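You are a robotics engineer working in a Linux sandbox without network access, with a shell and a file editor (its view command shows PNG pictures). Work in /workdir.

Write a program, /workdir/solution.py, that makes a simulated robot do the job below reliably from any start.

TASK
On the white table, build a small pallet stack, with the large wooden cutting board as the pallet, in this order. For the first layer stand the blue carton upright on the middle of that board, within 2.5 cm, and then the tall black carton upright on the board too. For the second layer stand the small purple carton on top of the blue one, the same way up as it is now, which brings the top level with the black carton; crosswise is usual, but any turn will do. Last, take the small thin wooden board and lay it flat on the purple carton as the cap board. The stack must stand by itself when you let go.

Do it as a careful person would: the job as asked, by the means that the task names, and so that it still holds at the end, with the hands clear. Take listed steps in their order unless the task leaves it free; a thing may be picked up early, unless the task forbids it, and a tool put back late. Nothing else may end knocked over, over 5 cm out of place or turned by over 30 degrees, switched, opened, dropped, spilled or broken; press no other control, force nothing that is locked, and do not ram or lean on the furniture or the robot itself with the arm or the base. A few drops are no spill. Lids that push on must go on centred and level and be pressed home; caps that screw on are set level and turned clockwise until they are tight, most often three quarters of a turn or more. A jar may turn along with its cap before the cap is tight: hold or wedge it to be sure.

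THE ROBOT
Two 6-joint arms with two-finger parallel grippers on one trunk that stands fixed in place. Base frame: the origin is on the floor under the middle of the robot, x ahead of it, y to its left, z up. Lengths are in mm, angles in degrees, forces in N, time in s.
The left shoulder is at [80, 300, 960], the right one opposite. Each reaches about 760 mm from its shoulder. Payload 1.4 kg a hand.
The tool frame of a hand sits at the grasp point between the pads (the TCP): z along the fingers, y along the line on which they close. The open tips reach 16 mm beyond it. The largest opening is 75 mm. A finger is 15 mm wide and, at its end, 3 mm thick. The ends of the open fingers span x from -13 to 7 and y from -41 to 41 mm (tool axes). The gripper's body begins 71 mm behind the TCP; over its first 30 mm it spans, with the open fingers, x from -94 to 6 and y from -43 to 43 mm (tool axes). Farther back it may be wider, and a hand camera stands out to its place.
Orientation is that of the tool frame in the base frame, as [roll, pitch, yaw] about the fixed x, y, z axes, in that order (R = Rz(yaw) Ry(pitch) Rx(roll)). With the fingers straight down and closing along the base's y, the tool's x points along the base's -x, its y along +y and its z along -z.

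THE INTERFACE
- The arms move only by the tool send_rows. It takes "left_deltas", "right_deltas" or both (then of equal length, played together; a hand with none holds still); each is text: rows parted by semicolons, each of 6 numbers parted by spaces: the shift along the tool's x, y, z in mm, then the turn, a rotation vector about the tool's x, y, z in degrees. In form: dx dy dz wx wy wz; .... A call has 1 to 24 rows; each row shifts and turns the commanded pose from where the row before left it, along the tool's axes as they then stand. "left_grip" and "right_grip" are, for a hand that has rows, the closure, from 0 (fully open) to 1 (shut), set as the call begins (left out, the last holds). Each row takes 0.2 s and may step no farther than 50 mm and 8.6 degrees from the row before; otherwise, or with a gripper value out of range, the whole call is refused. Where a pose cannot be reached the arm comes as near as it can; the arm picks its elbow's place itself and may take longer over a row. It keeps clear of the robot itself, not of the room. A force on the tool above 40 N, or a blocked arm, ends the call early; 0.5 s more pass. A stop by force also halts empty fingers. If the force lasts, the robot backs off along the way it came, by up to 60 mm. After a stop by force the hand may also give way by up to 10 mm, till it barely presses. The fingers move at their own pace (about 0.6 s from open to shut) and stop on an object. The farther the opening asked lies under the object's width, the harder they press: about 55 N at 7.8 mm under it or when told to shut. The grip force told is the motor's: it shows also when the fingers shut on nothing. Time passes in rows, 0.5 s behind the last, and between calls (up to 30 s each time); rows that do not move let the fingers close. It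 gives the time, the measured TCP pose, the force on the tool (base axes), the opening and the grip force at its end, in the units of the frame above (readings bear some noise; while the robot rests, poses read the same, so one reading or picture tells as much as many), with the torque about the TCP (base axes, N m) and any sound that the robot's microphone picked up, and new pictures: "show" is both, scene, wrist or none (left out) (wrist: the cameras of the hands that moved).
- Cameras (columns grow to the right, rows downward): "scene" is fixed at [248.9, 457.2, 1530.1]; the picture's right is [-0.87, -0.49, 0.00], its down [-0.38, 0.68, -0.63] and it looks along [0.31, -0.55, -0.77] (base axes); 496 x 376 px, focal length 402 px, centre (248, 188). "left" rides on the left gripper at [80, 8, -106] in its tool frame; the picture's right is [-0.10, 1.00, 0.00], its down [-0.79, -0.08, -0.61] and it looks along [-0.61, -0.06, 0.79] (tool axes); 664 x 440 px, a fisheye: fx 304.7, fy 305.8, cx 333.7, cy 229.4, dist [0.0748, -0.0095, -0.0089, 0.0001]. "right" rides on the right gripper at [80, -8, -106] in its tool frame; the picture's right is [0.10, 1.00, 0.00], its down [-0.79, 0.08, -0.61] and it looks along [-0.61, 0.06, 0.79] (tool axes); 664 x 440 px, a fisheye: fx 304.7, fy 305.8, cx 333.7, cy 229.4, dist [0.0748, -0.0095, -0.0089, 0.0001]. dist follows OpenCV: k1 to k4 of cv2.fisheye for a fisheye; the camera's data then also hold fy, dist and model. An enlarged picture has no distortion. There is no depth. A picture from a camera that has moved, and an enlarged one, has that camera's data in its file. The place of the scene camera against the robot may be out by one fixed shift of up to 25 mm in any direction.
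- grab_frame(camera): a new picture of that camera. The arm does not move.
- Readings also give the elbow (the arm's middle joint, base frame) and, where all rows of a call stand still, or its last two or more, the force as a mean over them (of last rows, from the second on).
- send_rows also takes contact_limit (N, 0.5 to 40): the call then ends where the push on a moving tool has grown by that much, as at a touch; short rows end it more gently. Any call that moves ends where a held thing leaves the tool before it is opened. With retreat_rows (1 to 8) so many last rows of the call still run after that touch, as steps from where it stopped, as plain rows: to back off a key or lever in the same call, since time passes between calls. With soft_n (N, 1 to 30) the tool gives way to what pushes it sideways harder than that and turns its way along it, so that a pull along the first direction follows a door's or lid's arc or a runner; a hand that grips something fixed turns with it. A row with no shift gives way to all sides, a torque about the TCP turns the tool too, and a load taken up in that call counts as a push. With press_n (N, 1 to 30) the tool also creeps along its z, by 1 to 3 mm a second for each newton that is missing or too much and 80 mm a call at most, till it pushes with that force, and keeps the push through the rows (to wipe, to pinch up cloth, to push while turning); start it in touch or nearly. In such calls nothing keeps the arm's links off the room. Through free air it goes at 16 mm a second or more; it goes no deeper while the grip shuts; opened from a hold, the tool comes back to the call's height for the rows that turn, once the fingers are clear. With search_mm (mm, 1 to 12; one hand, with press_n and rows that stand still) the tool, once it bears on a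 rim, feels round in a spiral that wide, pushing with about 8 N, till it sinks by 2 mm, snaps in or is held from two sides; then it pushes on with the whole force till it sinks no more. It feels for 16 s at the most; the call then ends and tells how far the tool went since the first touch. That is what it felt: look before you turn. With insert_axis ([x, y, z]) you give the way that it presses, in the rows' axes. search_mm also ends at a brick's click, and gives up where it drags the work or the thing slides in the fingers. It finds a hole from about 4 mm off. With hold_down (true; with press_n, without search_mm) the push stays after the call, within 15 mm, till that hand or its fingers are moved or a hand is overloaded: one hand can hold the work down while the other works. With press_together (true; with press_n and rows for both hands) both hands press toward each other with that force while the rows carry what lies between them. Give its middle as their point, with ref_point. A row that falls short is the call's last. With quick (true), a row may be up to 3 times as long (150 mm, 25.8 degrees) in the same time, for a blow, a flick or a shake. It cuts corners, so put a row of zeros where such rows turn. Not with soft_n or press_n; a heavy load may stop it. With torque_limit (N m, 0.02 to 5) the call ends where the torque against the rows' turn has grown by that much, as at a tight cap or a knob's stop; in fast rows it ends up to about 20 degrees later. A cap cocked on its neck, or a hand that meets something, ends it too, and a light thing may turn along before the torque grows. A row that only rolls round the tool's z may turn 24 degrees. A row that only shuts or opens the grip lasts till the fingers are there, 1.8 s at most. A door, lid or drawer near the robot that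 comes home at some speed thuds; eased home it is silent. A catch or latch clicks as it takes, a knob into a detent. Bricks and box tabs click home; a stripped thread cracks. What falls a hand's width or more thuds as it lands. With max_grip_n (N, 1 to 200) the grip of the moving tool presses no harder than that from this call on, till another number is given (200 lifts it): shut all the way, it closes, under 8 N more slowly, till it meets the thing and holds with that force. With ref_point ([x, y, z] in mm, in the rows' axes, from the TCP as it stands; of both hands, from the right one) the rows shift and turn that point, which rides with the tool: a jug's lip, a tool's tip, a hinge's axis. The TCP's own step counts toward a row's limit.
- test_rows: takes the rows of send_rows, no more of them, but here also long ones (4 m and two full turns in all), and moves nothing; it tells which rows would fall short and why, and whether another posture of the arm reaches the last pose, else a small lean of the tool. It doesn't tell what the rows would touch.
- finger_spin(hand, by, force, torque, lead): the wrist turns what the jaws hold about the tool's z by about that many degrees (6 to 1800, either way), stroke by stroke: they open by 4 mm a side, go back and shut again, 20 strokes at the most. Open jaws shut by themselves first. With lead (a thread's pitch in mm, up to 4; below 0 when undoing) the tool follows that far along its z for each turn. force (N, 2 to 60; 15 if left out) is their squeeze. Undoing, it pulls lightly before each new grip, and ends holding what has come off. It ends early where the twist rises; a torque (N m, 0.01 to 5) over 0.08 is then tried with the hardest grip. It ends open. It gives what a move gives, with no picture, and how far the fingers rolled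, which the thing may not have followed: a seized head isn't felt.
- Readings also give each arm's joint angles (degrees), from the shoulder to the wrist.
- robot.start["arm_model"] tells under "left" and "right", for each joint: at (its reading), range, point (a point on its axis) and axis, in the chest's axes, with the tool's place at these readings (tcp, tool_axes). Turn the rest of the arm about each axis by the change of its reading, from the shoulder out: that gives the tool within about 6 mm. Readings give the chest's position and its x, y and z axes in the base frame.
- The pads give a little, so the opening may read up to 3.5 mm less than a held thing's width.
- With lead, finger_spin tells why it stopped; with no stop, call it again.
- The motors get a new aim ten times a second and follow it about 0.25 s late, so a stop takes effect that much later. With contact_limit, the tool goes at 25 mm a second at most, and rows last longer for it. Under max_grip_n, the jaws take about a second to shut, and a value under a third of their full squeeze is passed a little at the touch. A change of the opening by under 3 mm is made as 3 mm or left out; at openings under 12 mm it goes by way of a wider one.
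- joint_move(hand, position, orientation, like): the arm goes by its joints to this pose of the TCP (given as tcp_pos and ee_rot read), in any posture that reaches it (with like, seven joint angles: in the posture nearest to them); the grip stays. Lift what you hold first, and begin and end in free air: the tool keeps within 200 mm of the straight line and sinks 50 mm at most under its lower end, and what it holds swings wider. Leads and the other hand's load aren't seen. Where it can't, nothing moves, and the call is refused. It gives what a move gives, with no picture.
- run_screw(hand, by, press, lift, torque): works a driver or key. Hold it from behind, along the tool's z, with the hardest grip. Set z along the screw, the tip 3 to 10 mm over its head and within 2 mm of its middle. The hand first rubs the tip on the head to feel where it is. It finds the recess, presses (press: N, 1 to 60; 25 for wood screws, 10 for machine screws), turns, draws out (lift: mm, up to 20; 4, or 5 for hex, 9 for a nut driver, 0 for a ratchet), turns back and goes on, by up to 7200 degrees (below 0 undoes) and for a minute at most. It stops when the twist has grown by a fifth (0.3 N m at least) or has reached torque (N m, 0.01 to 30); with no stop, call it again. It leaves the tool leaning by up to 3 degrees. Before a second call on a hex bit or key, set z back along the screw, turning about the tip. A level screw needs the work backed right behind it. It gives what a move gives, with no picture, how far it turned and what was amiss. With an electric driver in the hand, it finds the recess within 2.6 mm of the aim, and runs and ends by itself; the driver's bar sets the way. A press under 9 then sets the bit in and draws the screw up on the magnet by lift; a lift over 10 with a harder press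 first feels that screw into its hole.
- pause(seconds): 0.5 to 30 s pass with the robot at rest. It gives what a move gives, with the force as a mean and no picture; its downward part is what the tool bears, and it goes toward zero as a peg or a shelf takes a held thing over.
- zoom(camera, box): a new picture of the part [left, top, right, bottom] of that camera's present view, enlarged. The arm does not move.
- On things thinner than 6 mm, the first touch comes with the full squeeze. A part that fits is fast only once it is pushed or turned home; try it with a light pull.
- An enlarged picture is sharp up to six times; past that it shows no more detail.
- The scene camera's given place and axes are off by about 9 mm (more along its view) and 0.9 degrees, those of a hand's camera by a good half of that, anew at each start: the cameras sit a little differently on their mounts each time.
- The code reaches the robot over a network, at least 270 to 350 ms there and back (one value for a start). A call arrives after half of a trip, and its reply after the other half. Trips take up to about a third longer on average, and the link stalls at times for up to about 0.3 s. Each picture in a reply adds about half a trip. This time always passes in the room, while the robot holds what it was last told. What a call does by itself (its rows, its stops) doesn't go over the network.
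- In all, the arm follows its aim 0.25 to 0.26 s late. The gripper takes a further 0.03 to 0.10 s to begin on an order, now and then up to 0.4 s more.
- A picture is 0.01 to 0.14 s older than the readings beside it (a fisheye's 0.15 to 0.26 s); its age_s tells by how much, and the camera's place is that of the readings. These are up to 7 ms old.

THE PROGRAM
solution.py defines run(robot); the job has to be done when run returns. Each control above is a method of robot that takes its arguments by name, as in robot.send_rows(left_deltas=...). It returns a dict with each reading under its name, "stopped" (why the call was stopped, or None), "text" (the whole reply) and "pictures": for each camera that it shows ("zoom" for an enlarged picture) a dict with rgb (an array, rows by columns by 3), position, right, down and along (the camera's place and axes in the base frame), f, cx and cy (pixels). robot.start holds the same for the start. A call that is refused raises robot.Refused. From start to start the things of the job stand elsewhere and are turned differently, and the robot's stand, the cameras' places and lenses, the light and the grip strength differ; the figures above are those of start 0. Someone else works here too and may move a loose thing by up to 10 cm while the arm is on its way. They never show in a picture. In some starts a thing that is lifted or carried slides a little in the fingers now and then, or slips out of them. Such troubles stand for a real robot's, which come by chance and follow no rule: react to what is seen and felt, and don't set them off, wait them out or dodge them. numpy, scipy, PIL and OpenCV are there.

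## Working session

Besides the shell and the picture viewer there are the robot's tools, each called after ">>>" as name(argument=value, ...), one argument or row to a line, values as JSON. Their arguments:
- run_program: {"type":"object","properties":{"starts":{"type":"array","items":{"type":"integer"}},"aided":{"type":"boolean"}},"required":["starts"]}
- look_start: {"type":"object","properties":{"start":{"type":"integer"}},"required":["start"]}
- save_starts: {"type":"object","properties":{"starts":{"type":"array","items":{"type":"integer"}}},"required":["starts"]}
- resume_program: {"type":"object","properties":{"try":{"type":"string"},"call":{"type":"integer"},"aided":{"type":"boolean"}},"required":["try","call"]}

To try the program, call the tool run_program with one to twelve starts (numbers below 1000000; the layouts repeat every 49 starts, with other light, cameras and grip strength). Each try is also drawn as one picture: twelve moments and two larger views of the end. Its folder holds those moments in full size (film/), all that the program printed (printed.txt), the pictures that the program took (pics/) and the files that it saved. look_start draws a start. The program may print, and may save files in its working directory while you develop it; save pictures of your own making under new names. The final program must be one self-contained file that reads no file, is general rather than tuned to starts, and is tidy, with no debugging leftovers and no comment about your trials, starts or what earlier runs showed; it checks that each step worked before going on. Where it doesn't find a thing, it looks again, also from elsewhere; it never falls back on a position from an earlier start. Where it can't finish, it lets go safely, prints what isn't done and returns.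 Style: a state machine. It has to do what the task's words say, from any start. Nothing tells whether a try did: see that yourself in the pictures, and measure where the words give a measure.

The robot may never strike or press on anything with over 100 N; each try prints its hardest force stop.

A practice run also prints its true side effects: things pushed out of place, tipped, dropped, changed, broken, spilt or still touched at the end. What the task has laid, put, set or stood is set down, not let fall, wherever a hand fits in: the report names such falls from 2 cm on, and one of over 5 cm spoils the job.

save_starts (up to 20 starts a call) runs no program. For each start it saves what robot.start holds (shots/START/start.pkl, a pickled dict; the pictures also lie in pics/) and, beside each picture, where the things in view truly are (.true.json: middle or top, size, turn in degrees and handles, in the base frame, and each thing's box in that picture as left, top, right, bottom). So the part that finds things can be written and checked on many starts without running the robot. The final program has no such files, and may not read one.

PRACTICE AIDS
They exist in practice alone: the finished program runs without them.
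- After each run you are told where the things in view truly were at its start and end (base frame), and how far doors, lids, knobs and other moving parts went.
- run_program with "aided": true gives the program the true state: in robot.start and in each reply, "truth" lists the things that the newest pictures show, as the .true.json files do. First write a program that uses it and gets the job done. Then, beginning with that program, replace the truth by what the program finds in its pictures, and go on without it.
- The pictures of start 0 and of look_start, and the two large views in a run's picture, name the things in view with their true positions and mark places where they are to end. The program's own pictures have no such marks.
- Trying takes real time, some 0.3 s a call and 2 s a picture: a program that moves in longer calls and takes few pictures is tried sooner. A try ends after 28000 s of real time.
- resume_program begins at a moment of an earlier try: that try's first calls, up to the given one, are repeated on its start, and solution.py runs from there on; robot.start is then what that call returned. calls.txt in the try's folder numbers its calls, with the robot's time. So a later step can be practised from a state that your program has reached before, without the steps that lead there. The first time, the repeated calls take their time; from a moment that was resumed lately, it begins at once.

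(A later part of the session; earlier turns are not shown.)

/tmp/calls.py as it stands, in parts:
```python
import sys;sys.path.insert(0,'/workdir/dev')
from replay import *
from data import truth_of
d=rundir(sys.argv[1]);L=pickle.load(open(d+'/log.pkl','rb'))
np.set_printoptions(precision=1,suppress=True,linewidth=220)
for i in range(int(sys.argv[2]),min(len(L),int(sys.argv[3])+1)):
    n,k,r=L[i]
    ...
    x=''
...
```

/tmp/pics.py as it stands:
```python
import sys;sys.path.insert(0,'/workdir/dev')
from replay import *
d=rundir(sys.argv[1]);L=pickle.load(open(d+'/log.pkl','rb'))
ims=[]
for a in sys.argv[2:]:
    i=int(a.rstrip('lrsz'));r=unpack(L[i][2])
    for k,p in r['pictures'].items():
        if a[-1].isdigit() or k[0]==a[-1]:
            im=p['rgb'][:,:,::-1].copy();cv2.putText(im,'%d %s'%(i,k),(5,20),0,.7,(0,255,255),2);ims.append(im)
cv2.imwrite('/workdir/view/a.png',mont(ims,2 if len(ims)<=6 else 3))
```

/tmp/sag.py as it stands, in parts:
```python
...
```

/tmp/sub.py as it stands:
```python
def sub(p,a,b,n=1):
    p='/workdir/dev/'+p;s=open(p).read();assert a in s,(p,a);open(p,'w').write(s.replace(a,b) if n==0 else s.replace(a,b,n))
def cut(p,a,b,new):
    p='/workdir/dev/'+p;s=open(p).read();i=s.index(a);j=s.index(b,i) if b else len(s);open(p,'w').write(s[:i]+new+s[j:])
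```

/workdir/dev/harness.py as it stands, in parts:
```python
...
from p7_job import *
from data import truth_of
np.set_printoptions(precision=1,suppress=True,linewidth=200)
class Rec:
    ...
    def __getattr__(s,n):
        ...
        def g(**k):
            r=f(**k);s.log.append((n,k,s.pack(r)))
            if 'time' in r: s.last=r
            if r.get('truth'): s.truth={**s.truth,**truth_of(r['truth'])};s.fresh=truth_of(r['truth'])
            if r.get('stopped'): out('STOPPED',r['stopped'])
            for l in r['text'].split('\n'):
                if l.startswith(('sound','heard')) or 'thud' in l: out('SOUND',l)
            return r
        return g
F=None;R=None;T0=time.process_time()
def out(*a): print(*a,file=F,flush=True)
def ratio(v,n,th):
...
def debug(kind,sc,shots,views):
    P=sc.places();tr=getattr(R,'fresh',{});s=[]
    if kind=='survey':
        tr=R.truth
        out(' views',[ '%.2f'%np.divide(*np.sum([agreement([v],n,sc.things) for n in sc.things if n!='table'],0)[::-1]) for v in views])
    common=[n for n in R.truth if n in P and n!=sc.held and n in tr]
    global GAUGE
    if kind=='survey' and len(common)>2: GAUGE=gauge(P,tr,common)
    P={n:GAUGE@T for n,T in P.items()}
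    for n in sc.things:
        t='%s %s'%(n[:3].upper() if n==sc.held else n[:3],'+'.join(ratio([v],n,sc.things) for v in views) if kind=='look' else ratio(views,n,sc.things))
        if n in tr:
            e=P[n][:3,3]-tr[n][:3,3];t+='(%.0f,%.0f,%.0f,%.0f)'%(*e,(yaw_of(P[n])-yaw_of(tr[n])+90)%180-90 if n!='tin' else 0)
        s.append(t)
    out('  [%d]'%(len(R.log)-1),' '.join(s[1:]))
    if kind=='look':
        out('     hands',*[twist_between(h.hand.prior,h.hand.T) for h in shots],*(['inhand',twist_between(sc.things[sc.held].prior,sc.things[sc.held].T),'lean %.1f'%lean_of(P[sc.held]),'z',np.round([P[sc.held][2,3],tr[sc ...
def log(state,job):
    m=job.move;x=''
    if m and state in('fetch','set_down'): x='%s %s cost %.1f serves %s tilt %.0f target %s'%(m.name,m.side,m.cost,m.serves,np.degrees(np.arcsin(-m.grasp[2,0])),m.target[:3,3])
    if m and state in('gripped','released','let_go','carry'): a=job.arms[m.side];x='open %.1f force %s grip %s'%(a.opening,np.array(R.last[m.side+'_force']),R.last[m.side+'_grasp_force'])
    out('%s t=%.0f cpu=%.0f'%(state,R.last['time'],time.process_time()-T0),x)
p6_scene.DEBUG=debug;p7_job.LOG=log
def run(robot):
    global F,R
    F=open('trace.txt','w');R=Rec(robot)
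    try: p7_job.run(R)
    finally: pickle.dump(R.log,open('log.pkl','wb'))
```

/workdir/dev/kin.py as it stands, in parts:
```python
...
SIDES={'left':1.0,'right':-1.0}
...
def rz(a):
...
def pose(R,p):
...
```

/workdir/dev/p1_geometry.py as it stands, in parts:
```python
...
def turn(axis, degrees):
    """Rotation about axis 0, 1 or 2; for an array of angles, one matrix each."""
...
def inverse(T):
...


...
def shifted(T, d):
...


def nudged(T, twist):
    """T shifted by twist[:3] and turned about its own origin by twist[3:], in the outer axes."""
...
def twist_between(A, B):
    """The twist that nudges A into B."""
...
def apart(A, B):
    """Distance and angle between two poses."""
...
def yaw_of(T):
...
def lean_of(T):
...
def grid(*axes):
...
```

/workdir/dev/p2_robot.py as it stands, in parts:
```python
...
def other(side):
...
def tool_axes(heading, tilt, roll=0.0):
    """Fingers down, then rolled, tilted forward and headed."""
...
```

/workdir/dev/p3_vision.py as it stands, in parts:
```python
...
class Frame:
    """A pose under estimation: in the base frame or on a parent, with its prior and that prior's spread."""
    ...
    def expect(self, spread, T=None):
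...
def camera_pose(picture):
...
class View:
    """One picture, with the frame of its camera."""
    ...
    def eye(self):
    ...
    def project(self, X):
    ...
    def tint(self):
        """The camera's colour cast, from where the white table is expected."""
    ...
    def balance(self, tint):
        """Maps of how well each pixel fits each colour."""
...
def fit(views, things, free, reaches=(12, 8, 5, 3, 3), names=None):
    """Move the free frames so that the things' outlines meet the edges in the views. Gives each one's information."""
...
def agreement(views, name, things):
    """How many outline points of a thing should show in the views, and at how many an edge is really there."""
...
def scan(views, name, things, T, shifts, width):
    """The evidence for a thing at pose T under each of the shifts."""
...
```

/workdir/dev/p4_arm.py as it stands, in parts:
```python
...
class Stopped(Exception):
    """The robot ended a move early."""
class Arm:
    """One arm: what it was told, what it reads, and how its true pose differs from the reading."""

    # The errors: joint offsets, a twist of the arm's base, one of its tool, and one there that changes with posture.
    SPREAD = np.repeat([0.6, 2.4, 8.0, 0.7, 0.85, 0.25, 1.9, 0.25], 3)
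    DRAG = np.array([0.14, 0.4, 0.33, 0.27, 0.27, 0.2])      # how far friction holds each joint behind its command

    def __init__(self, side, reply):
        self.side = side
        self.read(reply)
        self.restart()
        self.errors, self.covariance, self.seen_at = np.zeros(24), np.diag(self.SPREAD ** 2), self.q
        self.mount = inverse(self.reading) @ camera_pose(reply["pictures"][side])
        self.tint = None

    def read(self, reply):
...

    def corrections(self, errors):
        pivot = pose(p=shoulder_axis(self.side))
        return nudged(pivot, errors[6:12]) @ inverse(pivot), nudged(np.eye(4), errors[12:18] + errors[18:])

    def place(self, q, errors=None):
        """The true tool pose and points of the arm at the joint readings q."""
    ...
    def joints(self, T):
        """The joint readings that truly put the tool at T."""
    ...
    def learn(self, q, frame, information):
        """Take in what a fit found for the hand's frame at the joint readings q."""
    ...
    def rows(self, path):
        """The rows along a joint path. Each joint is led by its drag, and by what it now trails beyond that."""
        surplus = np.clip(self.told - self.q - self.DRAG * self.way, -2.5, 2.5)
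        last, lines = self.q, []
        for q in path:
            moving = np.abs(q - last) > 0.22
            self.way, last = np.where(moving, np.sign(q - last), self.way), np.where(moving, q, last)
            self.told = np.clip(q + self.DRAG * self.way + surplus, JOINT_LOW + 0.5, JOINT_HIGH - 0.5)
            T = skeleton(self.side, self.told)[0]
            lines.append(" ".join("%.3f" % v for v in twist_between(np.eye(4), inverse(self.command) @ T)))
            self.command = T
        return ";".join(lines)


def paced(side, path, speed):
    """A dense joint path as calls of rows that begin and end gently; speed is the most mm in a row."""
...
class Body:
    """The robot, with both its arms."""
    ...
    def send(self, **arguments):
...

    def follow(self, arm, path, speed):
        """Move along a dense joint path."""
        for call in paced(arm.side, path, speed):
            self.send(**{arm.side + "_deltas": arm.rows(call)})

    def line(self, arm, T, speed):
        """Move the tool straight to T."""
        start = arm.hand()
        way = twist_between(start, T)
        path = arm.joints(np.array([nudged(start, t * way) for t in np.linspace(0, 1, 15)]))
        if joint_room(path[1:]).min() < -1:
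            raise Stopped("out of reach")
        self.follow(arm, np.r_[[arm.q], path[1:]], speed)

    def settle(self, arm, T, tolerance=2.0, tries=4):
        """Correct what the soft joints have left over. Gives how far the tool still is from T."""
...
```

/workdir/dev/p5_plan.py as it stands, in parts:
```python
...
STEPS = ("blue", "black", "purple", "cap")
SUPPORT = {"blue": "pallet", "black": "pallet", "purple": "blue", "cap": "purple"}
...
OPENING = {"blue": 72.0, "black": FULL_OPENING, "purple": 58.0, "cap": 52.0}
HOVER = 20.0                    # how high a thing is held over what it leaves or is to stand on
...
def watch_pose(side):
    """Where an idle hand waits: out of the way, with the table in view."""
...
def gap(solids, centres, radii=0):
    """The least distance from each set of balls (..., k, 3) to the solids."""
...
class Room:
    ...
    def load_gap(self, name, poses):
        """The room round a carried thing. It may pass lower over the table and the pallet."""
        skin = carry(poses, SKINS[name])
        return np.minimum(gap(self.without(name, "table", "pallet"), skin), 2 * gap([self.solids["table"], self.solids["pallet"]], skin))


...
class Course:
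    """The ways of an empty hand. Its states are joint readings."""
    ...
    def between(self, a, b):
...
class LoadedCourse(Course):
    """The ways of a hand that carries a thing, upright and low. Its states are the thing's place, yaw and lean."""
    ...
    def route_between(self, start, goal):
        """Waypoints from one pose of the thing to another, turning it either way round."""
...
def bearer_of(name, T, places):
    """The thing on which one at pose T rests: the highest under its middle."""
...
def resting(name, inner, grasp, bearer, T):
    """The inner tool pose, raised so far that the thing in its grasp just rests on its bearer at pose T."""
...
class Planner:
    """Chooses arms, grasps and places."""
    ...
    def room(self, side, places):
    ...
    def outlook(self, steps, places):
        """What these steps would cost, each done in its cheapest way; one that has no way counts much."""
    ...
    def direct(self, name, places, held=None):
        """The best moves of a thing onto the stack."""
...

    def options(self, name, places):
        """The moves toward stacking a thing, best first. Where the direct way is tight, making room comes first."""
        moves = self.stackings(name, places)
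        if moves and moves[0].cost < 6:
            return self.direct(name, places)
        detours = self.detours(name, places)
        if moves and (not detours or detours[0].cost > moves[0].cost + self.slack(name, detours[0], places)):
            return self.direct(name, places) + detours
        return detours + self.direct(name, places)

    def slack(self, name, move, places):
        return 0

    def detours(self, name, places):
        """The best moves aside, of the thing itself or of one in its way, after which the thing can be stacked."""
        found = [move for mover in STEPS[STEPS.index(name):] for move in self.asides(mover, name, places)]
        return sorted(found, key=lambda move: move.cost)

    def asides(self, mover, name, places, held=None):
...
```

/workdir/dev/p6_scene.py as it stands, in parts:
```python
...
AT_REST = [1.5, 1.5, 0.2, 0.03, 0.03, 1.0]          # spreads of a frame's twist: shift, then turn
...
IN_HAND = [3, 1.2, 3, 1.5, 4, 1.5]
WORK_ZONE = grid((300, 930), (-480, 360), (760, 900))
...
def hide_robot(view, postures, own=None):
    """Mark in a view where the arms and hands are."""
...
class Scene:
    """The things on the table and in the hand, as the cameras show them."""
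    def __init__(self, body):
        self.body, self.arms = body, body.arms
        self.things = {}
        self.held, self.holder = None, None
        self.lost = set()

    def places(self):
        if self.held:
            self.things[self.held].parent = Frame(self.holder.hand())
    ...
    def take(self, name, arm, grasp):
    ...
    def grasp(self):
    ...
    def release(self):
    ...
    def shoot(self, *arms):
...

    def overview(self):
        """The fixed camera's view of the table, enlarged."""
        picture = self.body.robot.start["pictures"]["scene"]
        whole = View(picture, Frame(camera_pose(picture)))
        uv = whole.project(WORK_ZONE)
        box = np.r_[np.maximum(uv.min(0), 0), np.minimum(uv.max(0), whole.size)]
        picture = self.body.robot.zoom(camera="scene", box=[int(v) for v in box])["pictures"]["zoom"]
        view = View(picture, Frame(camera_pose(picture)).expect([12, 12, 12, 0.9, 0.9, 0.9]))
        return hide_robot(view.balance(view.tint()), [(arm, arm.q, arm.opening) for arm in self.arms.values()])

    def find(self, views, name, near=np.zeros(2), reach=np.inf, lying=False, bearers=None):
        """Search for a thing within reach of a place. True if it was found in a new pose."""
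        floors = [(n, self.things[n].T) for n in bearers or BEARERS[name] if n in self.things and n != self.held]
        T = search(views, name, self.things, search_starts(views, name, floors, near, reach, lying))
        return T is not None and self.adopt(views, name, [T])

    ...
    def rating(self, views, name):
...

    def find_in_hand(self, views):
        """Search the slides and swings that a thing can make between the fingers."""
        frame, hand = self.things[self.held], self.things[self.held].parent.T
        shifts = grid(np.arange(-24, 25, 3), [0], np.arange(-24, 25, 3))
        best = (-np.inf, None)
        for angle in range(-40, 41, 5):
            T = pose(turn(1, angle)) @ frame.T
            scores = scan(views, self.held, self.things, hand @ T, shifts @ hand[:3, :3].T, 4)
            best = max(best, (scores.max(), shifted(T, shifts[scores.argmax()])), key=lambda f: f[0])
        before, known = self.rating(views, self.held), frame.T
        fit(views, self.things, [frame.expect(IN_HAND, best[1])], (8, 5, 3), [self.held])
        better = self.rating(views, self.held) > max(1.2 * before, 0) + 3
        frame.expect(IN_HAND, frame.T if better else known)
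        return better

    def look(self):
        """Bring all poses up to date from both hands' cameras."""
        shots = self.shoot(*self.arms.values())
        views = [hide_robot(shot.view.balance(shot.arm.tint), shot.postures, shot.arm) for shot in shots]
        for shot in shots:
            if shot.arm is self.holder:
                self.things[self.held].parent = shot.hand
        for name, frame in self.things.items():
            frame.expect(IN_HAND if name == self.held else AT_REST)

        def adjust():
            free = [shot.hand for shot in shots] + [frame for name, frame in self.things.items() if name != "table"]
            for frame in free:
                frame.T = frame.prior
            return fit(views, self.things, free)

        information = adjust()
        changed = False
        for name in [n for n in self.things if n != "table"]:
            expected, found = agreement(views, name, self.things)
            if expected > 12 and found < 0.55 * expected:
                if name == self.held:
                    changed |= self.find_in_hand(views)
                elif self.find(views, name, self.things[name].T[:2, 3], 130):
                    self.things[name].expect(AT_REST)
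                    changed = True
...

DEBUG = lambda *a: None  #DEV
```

```bash
cd /workdir; cat > /tmp/e1.py <<'E'
from sub import *
# ---- arm
sub('p4_arm.py','''        surplus = np.clip(self.told - self.q - self.DRAG * self.way, -2.5, 2.5)
''','''        surplus = np.clip(self.told - self.q - self.DRAG * self.way, -self.SAG_LIMIT, self.SAG_LIMIT)
''')
sub('p4_arm.py','''behind its command
''','''behind its command
    SAG_LIMIT = np.array([1.5, 3.0, 3.0, 4.0, 4.0, 3.0])
''')
sub('p4_arm.py','''    def corrections(self, errors):''','''    def unload(self):
        """The next rows need no longer make up for a load."""
        self.told = self.q + self.DRAG * self.way

    def corrections(self, errors):''')
cut('p4_arm.py','    def follow(self','    def line(self','''    def follow(self, arm, path, speed):
        """Move along a dense joint path. The joints are soft, so one that falls behind has met something."""
        for call in paced(arm.side, path, speed):
            self.send(**{arm.side + "_deltas": arm.rows(call)})
            distance, angle = apart(arm.hand(), arm.place(call[-1])[0])
            NOTE(arm, call, distance, angle)  #DEV
            if distance > 25 or angle > 6:
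                arm.unload()
                raise Stopped("the %s hand is held back" % arm.side)

''')
s=open('/workdir/dev/p4_arm.py').read()+'\n\nNOTE = lambda *a: None  #DEV\n';open('/workdir/dev/p4_arm.py','w').write(s)
# ---- plan
sub('p5_plan.py','2 * gap([self.solids["table"], self.solids["pallet"]], skin))','1.25 * gap([self.solids["table"], self.solids["pallet"]], skin))')
cut('p5_plan.py','    def options(self','    def detours(self','''    def options(self, name, places):
        """The moves toward stacking a thing, best first. Where the direct way is tight, making room may come first."""
        first = STEPS.index(name)
        if self.outlook([name], places) < 7:
            yield from self.direct(name, places)
        detours = self.detours(name, places)
        usual = {n: self.outlook(STEPS[first:STEPS.index(n) + 1], places) for n in {move.name for move in detours}}
        yield from (move for move in detours if move.cost + 2 < usual[move.name])
        yield from self.direct(name, places)
        yield from detours

''')
# ---- scene
sub('p6_scene.py','''        self.lost = set()

''','''        self.lost = set()
        self.fixed = None

''')
cut('p6_scene.py','    def overview(self','    def find(self','''    def overview(self):
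        """The fixed camera's view of the table, enlarged."""
        picture = self.body.robot.start["pictures"]["scene"]
        whole = View(picture, Frame(camera_pose(picture)))
        uv = whole.project(WORK_ZONE)
        box = np.r_[np.maximum(uv.min(0), 0), np.minimum(uv.max(0), whole.size)]
        picture = self.body.robot.zoom(camera="scene", box=[int(v) for v in box])["pictures"]["zoom"]
        view = View(picture, Frame(camera_pose(picture)).expect([12, 12, 12, 0.9, 0.9, 0.9]))
        self.fixed = self.fixed or (view.camera, view.tint())
        view.camera, tint = self.fixed
        return hide_robot(view.balance(tint), [(arm, arm.q, arm.opening) for arm in self.arms.values()])

''')
cut('p6_scene.py','    def find_in_hand(self','DEBUG = lambda','''    def find_in_hand(self, views):
        """Search the slides and swings that a thing can make between the fingers, and keep what fits best."""
        frame, hand = self.things[self.held], self.things[self.held].parent.T
        shifts = grid(np.arange(-42, 43, 3.5), [0], np.arange(-42, 43, 3.5))
        found = []
        for angle in (0, -4, 4, -8, 8, -13, 13, -19, 19, -26, 26, -34, 34, -43, 43):
            T = pose(turn(1, angle)) @ frame.T
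            scores = scan(views, self.held, self.things, hand @ T, shifts @ hand[:3, :3].T, 3)
            found.append((scores.max(), shifted(T, shifts[scores.argmax()])))
        ratings, poses = [], []
        for T in [frame.T] + [T for _, T in sorted(found, key=lambda f: -f[0])[:3]]:
            fit(views, self.things, [frame.expect(IN_HAND, T)], (8, 5, 3), [self.held])
            ratings.append(self.rating(views, self.held) + (0 if poses else 2))
            poses.append(frame.T)
        frame.expect(IN_HAND, poses[np.argmax(ratings)])

    def doubtful(self, views, name, share):
        expected, found = agreement(views, name, self.things)
        return expected > 15 and found < share * expected

    def look(self, own=None):
        """Bring all poses up to date from all three cameras, or from one hand's own."""
        shots = self.shoot(*([own] if own else self.arms.values()))
        views = [hide_robot(shot.view.balance(shot.arm.tint), shot.postures, shot.arm) for shot in shots]
        views += [] if own else [self.overview()]
        for name, frame in self.things.items():
            frame.expect(IN_HAND if name == self.held else AT_REST)
        if self.held:
            shot = next(shot for shot in shots if shot.arm is self.holder)
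            self.things[self.held].parent = shot.hand
            self.find_in_hand(views)
        loose = [name for name in self.things if name != "table"]

        def adjust():
            free = [shot.hand for shot in shots] + [self.things[name] for name in loose]
            for frame in free:
                frame.T = frame.prior
            return fit(views, self.things, free)

        information = adjust()
        for name in loose:
            if name != self.held and not own and self.doubtful(views, name, 0.55):
                if self.find(views, name, self.things[name].T[:2, 3], 130):
                    self.things[name].expect(AT_REST)
                    information = adjust()
        if not own:
            self.lost = {name for name in loose if self.doubtful(views, name, 0.3)}
        for shot in shots:
            shot.arm.learn(shot.q, shot.hand, information[shot.hand])
        DEBUG("look", self, shots, views)  #DEV


''')
E
PYTHONPATH=/tmp python3 /tmp/e1.py
cat > dev/p7_job.py <<'E'
from p6_scene import *  #DEV


# ---------------------------------------------------------------- the job

FAST, CARRY_SPEED, SLOW = 36.0, 18.0, 10.0          # the most mm in a row of 0.2 s
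LEG = 5                                             # states of a route, some 12 mm apart, between two looks at a load
GRIP_FORCE = {"blue": 30.0, "black": 30.0, "purple": 30.0, "cap": 45.0}
WIDTH = {"blue": 50.0, "black": 60.0, "purple": 40.0, "cap": 10.0}
# Tool poses from which a hand surveys the table, as for the left one: x, y, z, heading, tilt.
VANTAGES = [(420, 300, 1025, -62, 30), (390, 200, 1030, -10, 22), (350, 20, 1020, 15, 30), (520, 170, 1060, -25, 45)]


def displacement(name, before, after):
    """How far apart the corners of a thing are in two poses."""
    return np.linalg.norm(carry(after, SHAPES[name].corners) - carry(before, SHAPES[name].corners), axis=1).max()


def moved(before, after):
    """The things that stand clearly elsewhere now."""
    return {name for name in after if name != "tin" and displacement(name, before[name], after[name]) > 12}


class Job:
    """The state machine. Each state is a method that gives the next one."""

    def __init__(self, robot):
        self.body = Body(robot)
        self.arms = self.body.arms
        self.scene = Scene(self.body)
        self.planner = Planner(self.arms)
        self.move = self.course = self.way = None
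        self.attempts = self.mishaps = 0

    def run(self):
        state = self.survey
        while state:
            LOG(state.__name__, self)  #DEV
            try:
                state = state()
            except Stopped as stop:
                print("Stopped:", stop)
                LOG("stopped " + str(stop), self)  #DEV
                self.mishaps += 1
                state = self.recover if self.mishaps < 8 and self.move else None

    # ---- helpers

    @property
    def arm(self):
        return self.arms[self.move.side]

    def travel(self, arm, T):
        """Take an empty hand to T. False if there is no way."""
        course = Course(self.planner.room(arm.side, self.scene.places()))
        route = course.route(arm.q, [arm.joints(T)])
        for a, b in zip(route or [], (route or [])[1:]):
            self.body.follow(arm, course.between(a, b), FAST)
        return route is not None

    def go_home(self, arm):
        return apart(arm.hand(), watch_pose(arm.side))[0] < 40 or self.travel(arm, watch_pose(arm.side))

    def fault(self, name):
        """What keeps a thing from counting as stacked, or None."""
        places = self.scene.places()
        T, support = places[name], SUPPORT[name]
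        if name in self.scene.lost:
            return "it is not to be seen"
        if name == self.scene.held or lean_of(T) > 5 or bearer_of(name, T, places) != support:
            return "it is not on the " + support
        offset = np.linalg.norm(T[:2, 3] - places[support][:2, 3])
        if name != "black" and offset > (20 if name == "blue" else 13):
            return "it is off the middle of the " + support
        return None

    def berth(self, T):
        return self.planner.berth(self.move.side, self.move.name, T, self.move.grasp, self.scene.places())

    def at_rest(self, T):
        """The tool pose at which the thing in its grasp rests at T."""
        places, name = self.scene.places(), self.move.name
        bearer = bearer_of(name, T, places)
        return resting(name, self.berth(T)[1], self.move.grasp, bearer, places[bearer])

    def find_way(self, move, start):
        """Plan how the thing goes from this pose to just over the move's target. False if there is no way."""
        self.move = move
        self.course = LoadedCourse(self.planner.room(move.side, self.scene.places()), move.name, move.grasp)
        route = self.course.route_between(start, shifted(self.at_rest(move.target), HOVER * UP) @ inverse(move.grasp))
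        self.way = route and np.concatenate([self.course.between(a, b)[1:] for a, b in zip(route, route[1:])])
        return route is not None

    def gripping(self):
        return abs(self.arm.opening - WIDTH[self.move.name] + 1) < 5

    def check_load(self, own=None):
        """Look at the load. True if it lies in the hand as the move expects."""
        if not self.gripping():
            raise Stopped("the %s has left the hand" % self.move.name)
        self.scene.look(own)
        return displacement(self.move.name, inverse(self.move.grasp), inverse(self.scene.grasp())) < 8

    # ---- states

    def survey(self):
        for arm in self.arms.values():
            if arm.hand()[2, 3] < 990:
                self.body.line(arm, pose(tool_axes(0, 15), np.r_[arm.hand()[:2, 3], 1005]), 22)
            self.go_home(arm)
        overview = self.scene.overview()
        shots = self.scene.shoot(*self.arms.values())
        for arm in self.arms.values():
            s = SIDES[arm.side]
            for x, y, z, heading, tilt in VANTAGES:
                if self.travel(arm, pose(tool_axes(s * heading, tilt), (x, s * y, z))):
                    shots += self.scene.shoot(arm)
            self.go_home(arm)
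        return self.choose if self.scene.survey(overview, shots) else None

    def choose(self):
        places = self.scene.places()
        name = next((n for n in STEPS if self.fault(n)), None)
        self.attempts += 1
        if name is None or self.attempts > 14 or self.scene.lost:
            return self.finish
        for move in self.planner.options(name, places):
            self.move = move
            if self.find_way(move, shifted(self.at_rest(places[move.name]), HOVER * UP) @ inverse(move.grasp)):
                return self.fetch
        return self.finish

    def fetch(self):
        name, before = self.move.name, self.scene.places()
        if not (self.go_home(self.arms[other(self.arm.side)]) and self.travel(self.arm, self.berth(before[name])[2])):
            return self.finish
        self.body.grip(self.arm, OPENING[name])
        self.scene.look()
        if moved(before, self.scene.places()) or self.scene.lost or np.isinf(self.berth(self.scene.places()[name])[0]):
            return self.choose
        return self.enter

    def enter(self):
        name, before = self.move.name, self.scene.places()
        _, inner, outer = self.berth(before[name])
        way = twist_between(outer, inner)
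        for share in (0.15, 0.5, 1):
            self.body.line(self.arm, nudged(outer, share * way), SLOW)
            self.body.settle(self.arm, nudged(outer, share * way), 2.5)
        self.scene.look()
        if name in moved(before, self.scene.places()):
            self.body.line(self.arm, outer, SLOW)
            return self.choose
        return self.grip

    def grip(self):
        name = self.move.name
        self.body.settle(self.arm, self.at_rest(self.scene.places()[name]), 2.0)
        self.body.grip(self.arm, 0, GRIP_FORCE[name])
        LOG("gripped", self)  #DEV
        if not self.gripping():
            raise Stopped("the fingers have missed the " + name)
        self.scene.take(name, self.arm, self.move.grasp if name == "cap" else inverse(self.scene.places()[name]) @ self.arm.hand())
        return self.lift

    def lift(self):
        start = self.arm.hand()
        for height in (HOVER / 2, HOVER + 4):
            self.body.line(self.arm, shifted(start, height * UP), SLOW / 2)
        self.check_load()
        return self.aim

    def aim(self):
        name, serves, places = self.move.name, self.move.serves, self.scene.places()
        held = (self.move.side, self.scene.grasp())
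        for move in self.planner.asides(name, serves, places, held) if serves else self.planner.direct(name, places, held):
            if self.find_way(move, places[name]):
                return self.carry
        return self.finish

    def carry(self):
        before = self.scene.places()
        leg, self.way = self.way[:LEG], self.way[LEG:]
        self.body.follow(self.arm, np.r_[[self.arm.q], self.course.joints(leg)], CARRY_SPEED)
        if not self.check_load(self.arm if len(self.way) else None) or moved(before, self.scene.places()) - {self.move.name}:
            return self.aim
        return self.carry if len(self.way) else self.set_down

    def set_down(self):
        name, places = self.move.name, self.scene.places()
        bearer = bearer_of(name, self.move.target, places)
        on_bearer = inverse(self.course.room.places[bearer]) @ self.move.target
        for height in (8, -1):
            self.move.grasp = self.scene.grasp()
            self.move.target = self.scene.places()[bearer] @ on_bearer
            T = shifted(self.at_rest(self.move.target), height * UP)
            self.body.line(self.arm, T, SLOW / 2)
            self.body.settle(self.arm, T, 2.5, 2 if height > 0 else 1)
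            self.check_load()
        return self.let_go

    def let_go(self):
        _, inner, outer = self.berth(self.move.target)
        self.body.grip(self.arm, OPENING[self.move.name])
        self.arm.unload()
        self.scene.release()
        LOG("released", self)  #DEV
        self.body.settle(self.arm, inner, 4.0, 1)
        self.body.line(self.arm, outer, SLOW)
        self.scene.look()
        return self.choose

    def recover(self):
        if self.scene.held and self.gripping():
            self.body.line(self.arm, shifted(self.arm.hand(), 12 * UP), SLOW / 2)
            self.scene.look()
            return self.aim
        if self.scene.held:
            self.scene.release()
        self.body.grip(self.arm, FULL_OPENING)
        self.arm.unload()
        self.body.line(self.arm, self.arm.hand() @ pose(p=(0, 0, -50)), SLOW)
        self.scene.look()
        return self.choose

    def finish(self):
        if not self.scene.held:
            for arm in self.arms.values():
                self.go_home(arm)
            self.scene.look()
        for name in STEPS:
            print(name, self.fault(name) or "is stacked")
        return None


LOG = lambda *a: None  #DEV


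def run(robot):
    Job(robot).run()
E
cat > dev/data.py <<'E'
import pickle,json,numpy as np,glob
from kin import *
NAMES={'descaler box':'blue','clip box':'black','cream charger box':'purple','sandwich board':'cap','caddy tin':'tin','wooden board':'pallet'}
def truth_of(things):
    return {NAMES[t['name']]:pose(rz(t['yaw']),t['centre']) for t in things if t['name'] in NAMES}
def tilts_of(things):
    return {NAMES[t['name']]:t.get('tilt',0) for t in things if t['name'] in NAMES}
def truth(s):
    th=[]
    for c in ['scene','left','right']: th+=json.load(open(f'/workdir/shots/{s%49}/pics/000_{c}.true.json'))['things']
    return truth_of(th)
def start(s): return pickle.load(open(f'/workdir/shots/{s}/start.pkl','rb'))
def truth_all(s):
    tr=truth(s);tr['table']=pose(np.eye(3),tr['tin'][:3,3]*[1,1,0]+[0,250,759.5]);return tr
E
python3 - <<'E'
import sys;sys.path.insert(0,'/tmp')
from sub import *
sub('harness.py','from data import truth_of','from data import truth_of,tilts_of\nimport p4_arm,traceback')
sub('harness.py',"            if r.get('truth'): s.truth={**s.truth,**truth_of(r['truth'])};s.fresh=truth_of(r['truth'])\n","""            if r.get('truth'):
                new=truth_of(r['truth']);tl=tilts_of(r['truth'])
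                for m,T in new.items():
                    if m in s.truth and (JOB is None or JOB.scene.held!=m) and (np.linalg.norm(T[:3,3]-s.truth[m][:3,3])>3 or abs((yaw_of(T)-yaw_of(s.truth[m])+180)%360-180)>3):
                        out('  !! [%d] %s moved'%(len(s.log)-1,m),s.truth[m][:3,3],'->',T[:3,3],'yaw %.0f->%.0f tilt %s'%(yaw_of(s.truth[m]),yaw_of(T),tl[m]))
                s.truth={**s.truth,**new};s.fresh=new;s.tilt=tl
""")
sub('harness.py',"F=None;R=None;","F=None;R=None;JOB=None;")
cut('harness.py',"    for n in sc.things:\n","def log(state","""    for n in sc.things:
        if n=='table': continue
        e_,f_=agreement(views,n,sc.things)
        t='%s %s'%(n[:3].upper() if n==sc.held else n[:3],'+'.join(ratio([v],n,sc.things) for v in views) if kind=='look' else ratio(views,n,sc.things));bad=f_<0.55*e_ and e_>15
        if n in tr:
            e=P[n][:3,3]-tr[n][:3,3];y=(yaw_of(P[n])-yaw_of(tr[n])+90)%180-90 if n!='tin' else 0;t+='(%.0f,%.0f,%.0f,%.0f)'%(*e,y)
            bad|=np.linalg.norm(e)>6 or abs(y)>3
        if bad or n==sc.held or kind=='survey': s.append(('*' if bad else '')+t)
    x=''
    if sc.held:
        f=sc.things[sc.held];x='grasp %s lean %.1f/%s z %.0f'%(sc.grasp()[:3,3],lean_of(P[sc.held]),getattr(R,'tilt',{}).get(sc.held,''),P[sc.held][2,3])
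    out('  [%d]'%(len(R.log)-1),' '.join(s),x,sc.lost or '')
""")
sub('harness.py',"    m=job.move;x=''\n","    global JOB;JOB=job\n    m=job.move;x=''\n    if state=='carry': return\n")
sub('harness.py',"p6_scene.DEBUG=debug;","""def note(arm,call,d,a):
    if d>9 or a>2.5: out('   dev [%d] %.0f mm %.1f deg'%(len(R.log)-1,d,a))
p4_arm.NOTE=note;p6_scene.DEBUG=debug;""")
sub('harness.py',"    finally: pickle","    except Exception: out(traceback.format_exc());raise\n    finally: pickle")
E
cat > /tmp/plan.py <<'E'
import sys,time;sys.path.insert(0,'/workdir/dev')
from data import truth_all,start
from p7_job import *
def desc(m,P,pl):
    T=P[m.name]@m.grasp;z=T[:3,2];a=pl.berth(m.side,m.name,P[m.name],m.grasp,P);b=pl.berth(m.side,m.name,m.target,m.grasp,P)
    if m.name=='cap': x='h%d d%d/%d'%(np.degrees(np.arctan2(z[1],z[0])),round(np.degrees(-a[1][2,2])),round(np.degrees(-b[1][2,2])))
    else: x='t%d b%d'%(round(np.degrees(np.arcsin(-m.grasp[2,0]))),abs(m.grasp[0,3]))
    return '%s%s %s %.1f/%.1f %s'%('*' if m.serves else '',m.name[:3],m.side[0],a[0],b[0],x)
class Fake:
    def __init__(s,d): s.start=d
for s in map(int,sys.argv[1:]):
    job=Job(Fake(start(s)));P=truth_all(s);out=[];t0=time.process_time()
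    for a in job.arms.values(): a.q=a.joints(watch_pose(a.side))
    for it in range(9):
        job.scene.things={n:Frame(T) for n,T in P.items()}
        st=job.choose()
        if st.__name__!='fetch': break
        m=job.move;out.append(desc(m,P,job.planner)+' L%d'%len(job.way))
        c=Course(job.planner.room(m.side,P));job.arm.opening=OPENING[m.name]
        if c.route(job.arm.q,[job.arm.joints(job.berth(P[m.name])[2])]) is None: out[-1]+=' NOFETCH'
        q=job.arm.joints(job.berth(m.target)[2]);P={**P,m.name:m.target}
        if Course(job.planner.room(m.side,P)).route(q,[job.arm.q]) is None: out[-1]+=' NOHOME'
    print(s,'%.0fs'%(time.process_time()-t0),' | '.join(out),'FAIL' if any(job.fault(n) for n in STEPS) else '',flush=True)
E
(timeout 560 python3 /tmp/plan.py $(seq 0 2 39) > /tmp/pa.txt 2>&1 &  timeout 560 python3 /tmp/plan.py $(seq 1 2 39) > /tmp/pb.txt 2>&1; wait); sort -n /tmp/pa.txt /tmp/pb.txt
```

```text
0 32s *bla l 0.9/0.9 t40 b0 L18 | blu l 0.9/1.0 t70 b0 L27 | bla r 0.9/0.9 t40 b0 L16 | pur r 0.8/1.2 t50 b0 L27 | cap r 1.4/0.6 h10 d5/0 L26 
1 19s blu l 1.5/0.8 t40 b0 L23 | bla r 0.7/0.7 t80 b0 L21 | pur r 0.6/0.7 t30 b0 L44 | cap r 1.2/0.9 h-30 d5/0 L32 
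2 17s blu l 0.9/0.8 t60 b0 L26 | bla l 0.8/1.0 t60 b0 L27 | pur r 0.8/1.0 t50 b0 L47 | cap l 0.9/0.7 h-50 d0/0 L28 
3 44s *bla l 0.8/0.8 t20 b0 L19 | blu l 0.8/0.9 t60 b0 L30 | bla l 0.9/0.9 t50 b0 L18 | *pur r 5.9/0.8 t-40 b15 L10 | pur r 0.9/0.8 t60 b0 L35 | cap l 1.0/0.7 h-40 d0/0 L39 NOFETCH 
4 23s blu l 0.9/0.8 t60 b0 L32 NOHOME | bla l 0.9/0.9 t50 b0 L33 | pur r 7.2/1.2 t40 b15 L45 | cap r 1.2/0.7 h-40 d5/0 L40 
5 21s *blu l 1.6/0.9 t70 b0 L27 | blu r 0.8/0.8 t60 b0 L22 | bla r 0.7/0.7 t80 b0 L25 | pur r 1.0/1.7 t60 b0 L48 | cap r 0.9/1.2 h-30 d0/0 L24 
6 151s blu l 0.8/0.8 t50 b0 L19 | bla l 1.1/0.9 t30 b0 L29 | *cap r 3.9/4.3 h29 d10/10 L5 | pur r 3.7/1.1 t-30 b15 L63 | *cap r 2.9/1.8 h25 d10/5 L10 | *cap r 3.8/3.6 h-30 d10/5 L20 | *cap r 1.6/1.6 h34 d5/5 L1 | *cap r 1.6/1.6 h34 d5/5 L1 | *cap r 1.6/1.6 h34 d5/5 L1 FAIL
7 20s blu l 1.1/0.9 t70 b0 L19 | bla l 1.0/1.0 t40 b0 L21 | pur r 1.3/1.9 t-40 b15 L43 | cap l 2.6/1.0 h-69 d0/0 L49 NOFETCH 
8 15s *blu l 3.6/1.5 t10 b24 L11 | blu r 0.8/0.8 t40 b0 L19 | bla l 0.9/0.9 t50 b0 L26 FAIL
9 34s blu l 0.8/0.8 t60 b0 L33 | bla l 0.8/0.8 t60 b0 L24 | pur r 3.1/3.2 t60 b15 L30 | cap r 1.2/2.2 h-30 d5/5 L27 
10 24s blu l 0.9/0.8 t50 b0 L20 | bla l 0.9/0.9 t30 b0 L14 | pur r 2.7/0.7 t60 b15 L37 | cap r 2.5/2.3 h29 d5/5 L31 
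11 46s blu l 8.7/0.8 t40 b0 L29 | bla r 0.8/0.7 t80 b0 L15 | pur r 1.4/0.8 t50 b0 L35 | cap l 0.7/1.2 h-40 d0/0 L31 NOFETCH 
12 51s blu l 7.6/1.5 t40 b0 L27 | bla l 1.0/1.0 t40 b0 L13 | pur r 2.5/0.6 t60 b30 L34 | cap r 1.2/1.5 h-30 d0/0 L35 
13 24s *bla l 0.8/0.8 t60 b0 L36 | blu l 0.8/0.8 t60 b0 L19 | bla l 0.8/0.8 t60 b0 L32 | pur r 0.8/1.4 t50 b0 L46 | cap r 1.4/1.6 h-30 d5/0 L38 
14 31s blu l 3.6/0.8 t40 b0 L24 | bla l 0.9/1.0 t40 b0 L24 | pur r 3.8/1.4 t-40 b15 L39 | cap r 2.6/1.4 h20 d10/5 L27 
15 26s *bla r 0.8/0.8 t70 b0 L28 | blu l 0.8/0.8 t50 b0 L22 | bla r 0.8/0.8 t60 b0 L23 | pur r 1.7/1.0 t60 b0 L35 | cap r 1.2/1.5 h-30 d5/0 L36 
16 18s blu l 0.9/0.8 t60 b0 L27 | bla l 0.8/0.8 t60 b0 L23 | pur r 1.3/0.8 t50 b0 L41 | cap r 2.5/2.2 h29 d5/5 L27 
17 32s *bla r 1.0/0.9 t40 b0 L43 | blu l 0.7/0.7 t30 b0 L17 | bla r 0.8/1.0 t20 b0 L39 | pur r 0.7/0.8 t-40 b0 L44 | cap r 1.7/1.7 h-50 d5/5 L35 NOFETCH 
18 77s blu l 0.8/0.8 t60 b0 L23 | bla l 0.8/0.8 t60 b0 L24 | *pur r 1.5/0.8 t60 b0 L3 | pur r 0.8/0.8 t50 b0 L51 | cap l 1.1/0.7 h-50 d0/0 L39 NOFETCH 
19 19s blu l 0.9/0.9 t70 b0 L19 | bla l 1.0/0.9 t40 b0 L22 | pur r 0.8/1.0 t60 b0 L48 | cap r 1.2/1.5 h-30 d0/0 L35 
20 23s blu l 0.8/0.9 t60 b0 L26 | bla r 0.8/0.8 t70 b0 L20 | pur r 0.8/1.1 t70 b0 L38 | cap r 0.9/2.2 h-30 d0/5 L31 
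21 32s *bla l 0.9/0.9 t30 b0 L12 | blu l 0.8/0.9 t50 b0 L32 | bla l 0.9/0.9 t30 b0 L23 | pur r 2.0/1.0 t40 b15 L34 | cap r 1.5/0.9 h-40 d5/0 L38 
22 32s *bla l 0.8/0.8 t20 b0 L13 | blu l 0.8/1.0 t50 b0 L37 | bla l 0.9/0.9 t40 b0 L26 | pur r 0.7/0.8 t40 b0 L27 | cap r 2.3/1.8 h-30 d5/0 L36 
23 23s blu l 4.3/0.9 t70 b0 L23 | bla l 0.9/0.9 t30 b0 L25 | pur r 1.8/1.1 t-40 b0 L36 | cap r 1.4/1.4 h-50 d5/5 L37 
25 24s *bla l 0.9/0.9 t30 b0 L37 | blu l 0.9/1.0 t70 b0 L27 | bla l 0.8/0.8 t70 b0 L28 | pur r 0.8/0.8 t50 b0 L37 | cap r 1.1/1.6 h20 d5/0 L33 
27 33s *bla l 1.0/0.8 t60 b0 L29 NOFETCH | blu l 0.8/0.8 t40 b0 L26 | bla l 0.8/0.8 t60 b0 L17 | pur r 1.2/0.7 t60 b15 L34 | cap r 1.4/2.2 h40 d5/5 L33 
29 18s blu l 1.1/0.8 t60 b0 L26 | bla l 0.8/0.8 t20 b0 L15 | pur r 1.5/1.0 t50 b0 L37 | cap r 1.4/1.0 h29 d5/0 L35 
31 34s *bla l 1.1/0.9 t40 b0 L10 | blu l 0.8/0.8 t60 b0 L30 | bla l 0.8/0.8 t20 b0 L38 | pur r 1.2/0.7 t50 b15 L51 | cap r 2.6/2.5 h-19 d10/5 L34 
33 24s blu l 1.0/0.8 t60 b0 L25 NOFETCH | bla l 0.9/1.1 t30 b0 L34 | pur r 0.7/0.7 t40 b0 L49 | cap r 1.2/1.4 h-30 d5/5 L35 
35 21s *bla l 0.9/0.9 t30 b0 L28 | blu l 0.9/1.6 t70 b0 L28 | bla l 0.8/0.8 t60 b0 L16 | pur r 1.1/2.2 t60 b0 L65 | cap r 2.1/2.3 h-30 d5/5 L37 
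37 29s blu l 9.5/0.8 t60 b12 L26 | bla r 2.7/0.7 t80 b0 L21 | pur r 0.6/0.7 t30 b0 L25 | cap r 1.0/0.6 h10 d0/0 L29 
39 26s blu l 0.8/0.8 t40 b0 L38 | bla r 0.9/0.9 t40 b0 L14 | pur r 0.6/0.6 t20 b0 L27 | cap r 3.6/0.8 h10 d10/0 L34 
```

```bash
cd /workdir
mkdir -p tools; cp /tmp/{calls,pics,sag,plan,sub,surv}.py tools/; python3 -c "
import sys;sys.path.insert(0,'dev');import harness"
```

```text
(no output)
```

>>> run_program(
  starts=[18,2,16,19],
  aided=true,
)

```text
start 18: the program ran to its end; ended at 404 s after 180 calls; force stops 0; side effects: none; picture: runs/011_start18/film.png
truly, at the start (base frame, mm): descaler box middle [724.0, 158.0, 825.0], turned 0.0 degrees; fruit board top [577.0, -49.0, 774.0], turned 85.0 degrees; clip box middle [427.0, 209.0, 862.0], turned 2.0 degrees; cream charger box middle [495.0, -343.0, 795.0], turned -176.0 degrees; sandwich board middle [620.0, -320.0, 885.0], turned 0.0 degrees; caddy tin middle [620.0, -320.0, 820.0], turned 0.0 degrees; wooden board middle [577.0, -49.0, 767.0], turned 85.0 degrees; menu wedge middle [700.0, 460.0, 665.0], turned -90.0 degrees; spare hopper middle [730.0, 620.0, 690.0], turned 0.0 degrees
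truly, at the end (base frame, mm): descaler box middle [577.0, -49.0, 839.0], turned -6.0 degrees; fruit board top [577.0, -49.0, 774.0], turned 85.0 degrees; clip box middle [537.0, 47.0, 876.0], turned -8.0 degrees; cream charger box middle [580.0, -47.0, 939.0], turned 173.0 degrees; sandwich board middle [620.0, -320.0, 885.0], turned 0.0 degrees; bean-to-cup steam wand middle [308.0, -840.0, 1106.0], turned to -0.0 degrees (shut 0.0, open 50.0); caddy tin middle [620.0, -320.0, 820.0], turned 0.0 degrees
truly, parts that move: bean-to-cup steam wand turns from 0 (shut) to 50 (open) degrees: -0 at the start, -0 to -0 on the way, -0 at the end
blue is stacked
black is stacked
purple is stacked
cap it is not on the purple

start 2: the program ran to its end; ended at 506 s after 228 calls; force stops 0; side effects: none; picture: runs/011_start2/film.png
truly, at the start (base frame, mm): descaler box middle [694.0, 198.0, 825.0], turned 0.0 degrees; fruit board top [639.0, -38.0, 774.0], turned 96.0 degrees; clip box middle [452.0, 248.0, 862.0], turned -16.0 degrees; cream charger box middle [462.0, -302.0, 795.0], turned 8.0 degrees; sandwich board middle [620.0, -320.0, 885.0], turned 0.0 degrees; caddy tin middle [620.0, -320.0, 820.0], turned 0.0 degrees; wooden board middle [639.0, -38.0, 767.0], turned 96.0 degrees
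truly, at the end (base frame, mm): descaler box middle [639.0, -33.0, 839.0], turned -54.0 degrees; fruit board top [639.0, -38.0, 774.0], turned 95.0 degrees; clip box middle [584.0, 49.0, 876.0], turned 6.0 degrees; cream charger box middle [638.0, -36.0, 938.0], turned 35.0 degrees; sandwich board middle [637.0, -38.0, 978.0], turned 24.0 degrees; caddy tin middle [620.0, -320.0, 820.0], turned 0.0 degrees
truly, parts that move: bean-to-cup steam wand turns from 0 (shut) to 50 (open) degrees: -0 at the start, -0 to -0 on the way, -0 at the end
blue is stacked
black is stacked
purple it is off the middle of the blue
cap is stacked

start 16: the program ran to its end; ended at 454 s after 208 calls; force stops 0; side effects: stored pack broken; store box broken; picture: runs/011_start16/film.png
truly, at the start (base frame, mm): descaler box middle [696.0, 193.0, 825.0], turned 0.0 degrees; fruit board top [595.0, -59.0, 774.0], turned 86.0 degrees; clip box middle [451.0, 157.0, 862.0], turned -162.0 degrees; cream charger box middle [434.0, -274.0, 795.0], turned 159.0 degrees; sandwich board middle [570.0, -320.0, 885.0], turned 0.0 degrees; caddy tin middle [570.0, -320.0, 820.0], turned 0.0 degrees; wooden board middle [595.0, -59.0, 767.0], turned 86.0 degrees; menu wedge middle [650.0, 460.0, 665.0], turned -90.0 degrees
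truly, at the end (base frame, mm): descaler box middle [586.0, -60.0, 839.0], turned -4.0 degrees; fruit board top [595.0, -59.0, 774.0], turned 86.0 degrees; clip box middle [451.0, 160.0, 862.0], turned -155.0 degrees; cream charger box middle [434.0, -274.0, 795.0], turned 159.0 degrees; sandwich board middle [570.0, -320.0, 885.0], turned 0.0 degrees; bean-to-cup steam wand middle [258.0, -840.0, 1106.0], turned to -0.0 degrees (shut 0.0, open 50.0); caddy tin middle [570.0, -320.0, 820.0], turned 0.0 degrees
truly, parts that move: bean-to-cup steam wand turns from 0 (shut) to 50 (open) degrees: -0 at the start, -0 to -0 on the way, -0 at the end
Stopped: the black has left the hand
Stopped: the fingers have missed the black
blue is stacked
black it is not on the pallet
purple it is not on the blue
cap it is not on the purple

start 19: the program ran to its end; ended at 578 s after 259 calls; force stops 0; side effects: stored pack broken; sandwich board is still touched; picture: runs/011_start19/film.png
truly, at the start (base frame, mm): descaler box middle [484.0, 172.0, 825.0], turned 0.0 degrees; fruit board top [596.0, 9.0, 774.0], turned 3.0 degrees; clip box middle [508.0, 288.0, 862.0], turned -69.0 degrees; cream charger box middle [445.0, -257.0, 795.0], turned -39.0 degrees; sandwich board middle [620.0, -270.0, 885.0], turned 0.0 degrees; caddy tin middle [620.0, -270.0, 820.0], turned 0.0 degrees; wooden board middle [596.0, 9.0, 767.0], turned 3.0 degrees
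truly, at the end (base frame, mm): descaler box middle [593.0, 6.0, 839.0], turned 3.0 degrees; fruit board top [596.0, 9.0, 774.0], turned 3.0 degrees; clip box middle [503.0, 63.0, 876.0], turned -80.0 degrees; cream charger box middle [590.0, 7.0, 939.0], turned 36.0 degrees; sandwich board middle [607.0, -146.0, 938.0], turned 30.0 degrees; caddy tin middle [620.0, -270.0, 820.0], turned 0.0 degrees; wooden board middle [596.0, 9.0, 767.0], turned 3.0 degrees
truly, parts that move: bean-to-cup steam wand turns from 0 (shut) to 50 (open) degrees: -0 at the start, -0 to -0 on the way, -0 at the end
Stopped: the black has left the hand
Stopped: the fingers have missed the black
Stopped: the fingers have missed the black
blue is stacked
black is stacked
purple is stacked
cap it is not on the purple
```

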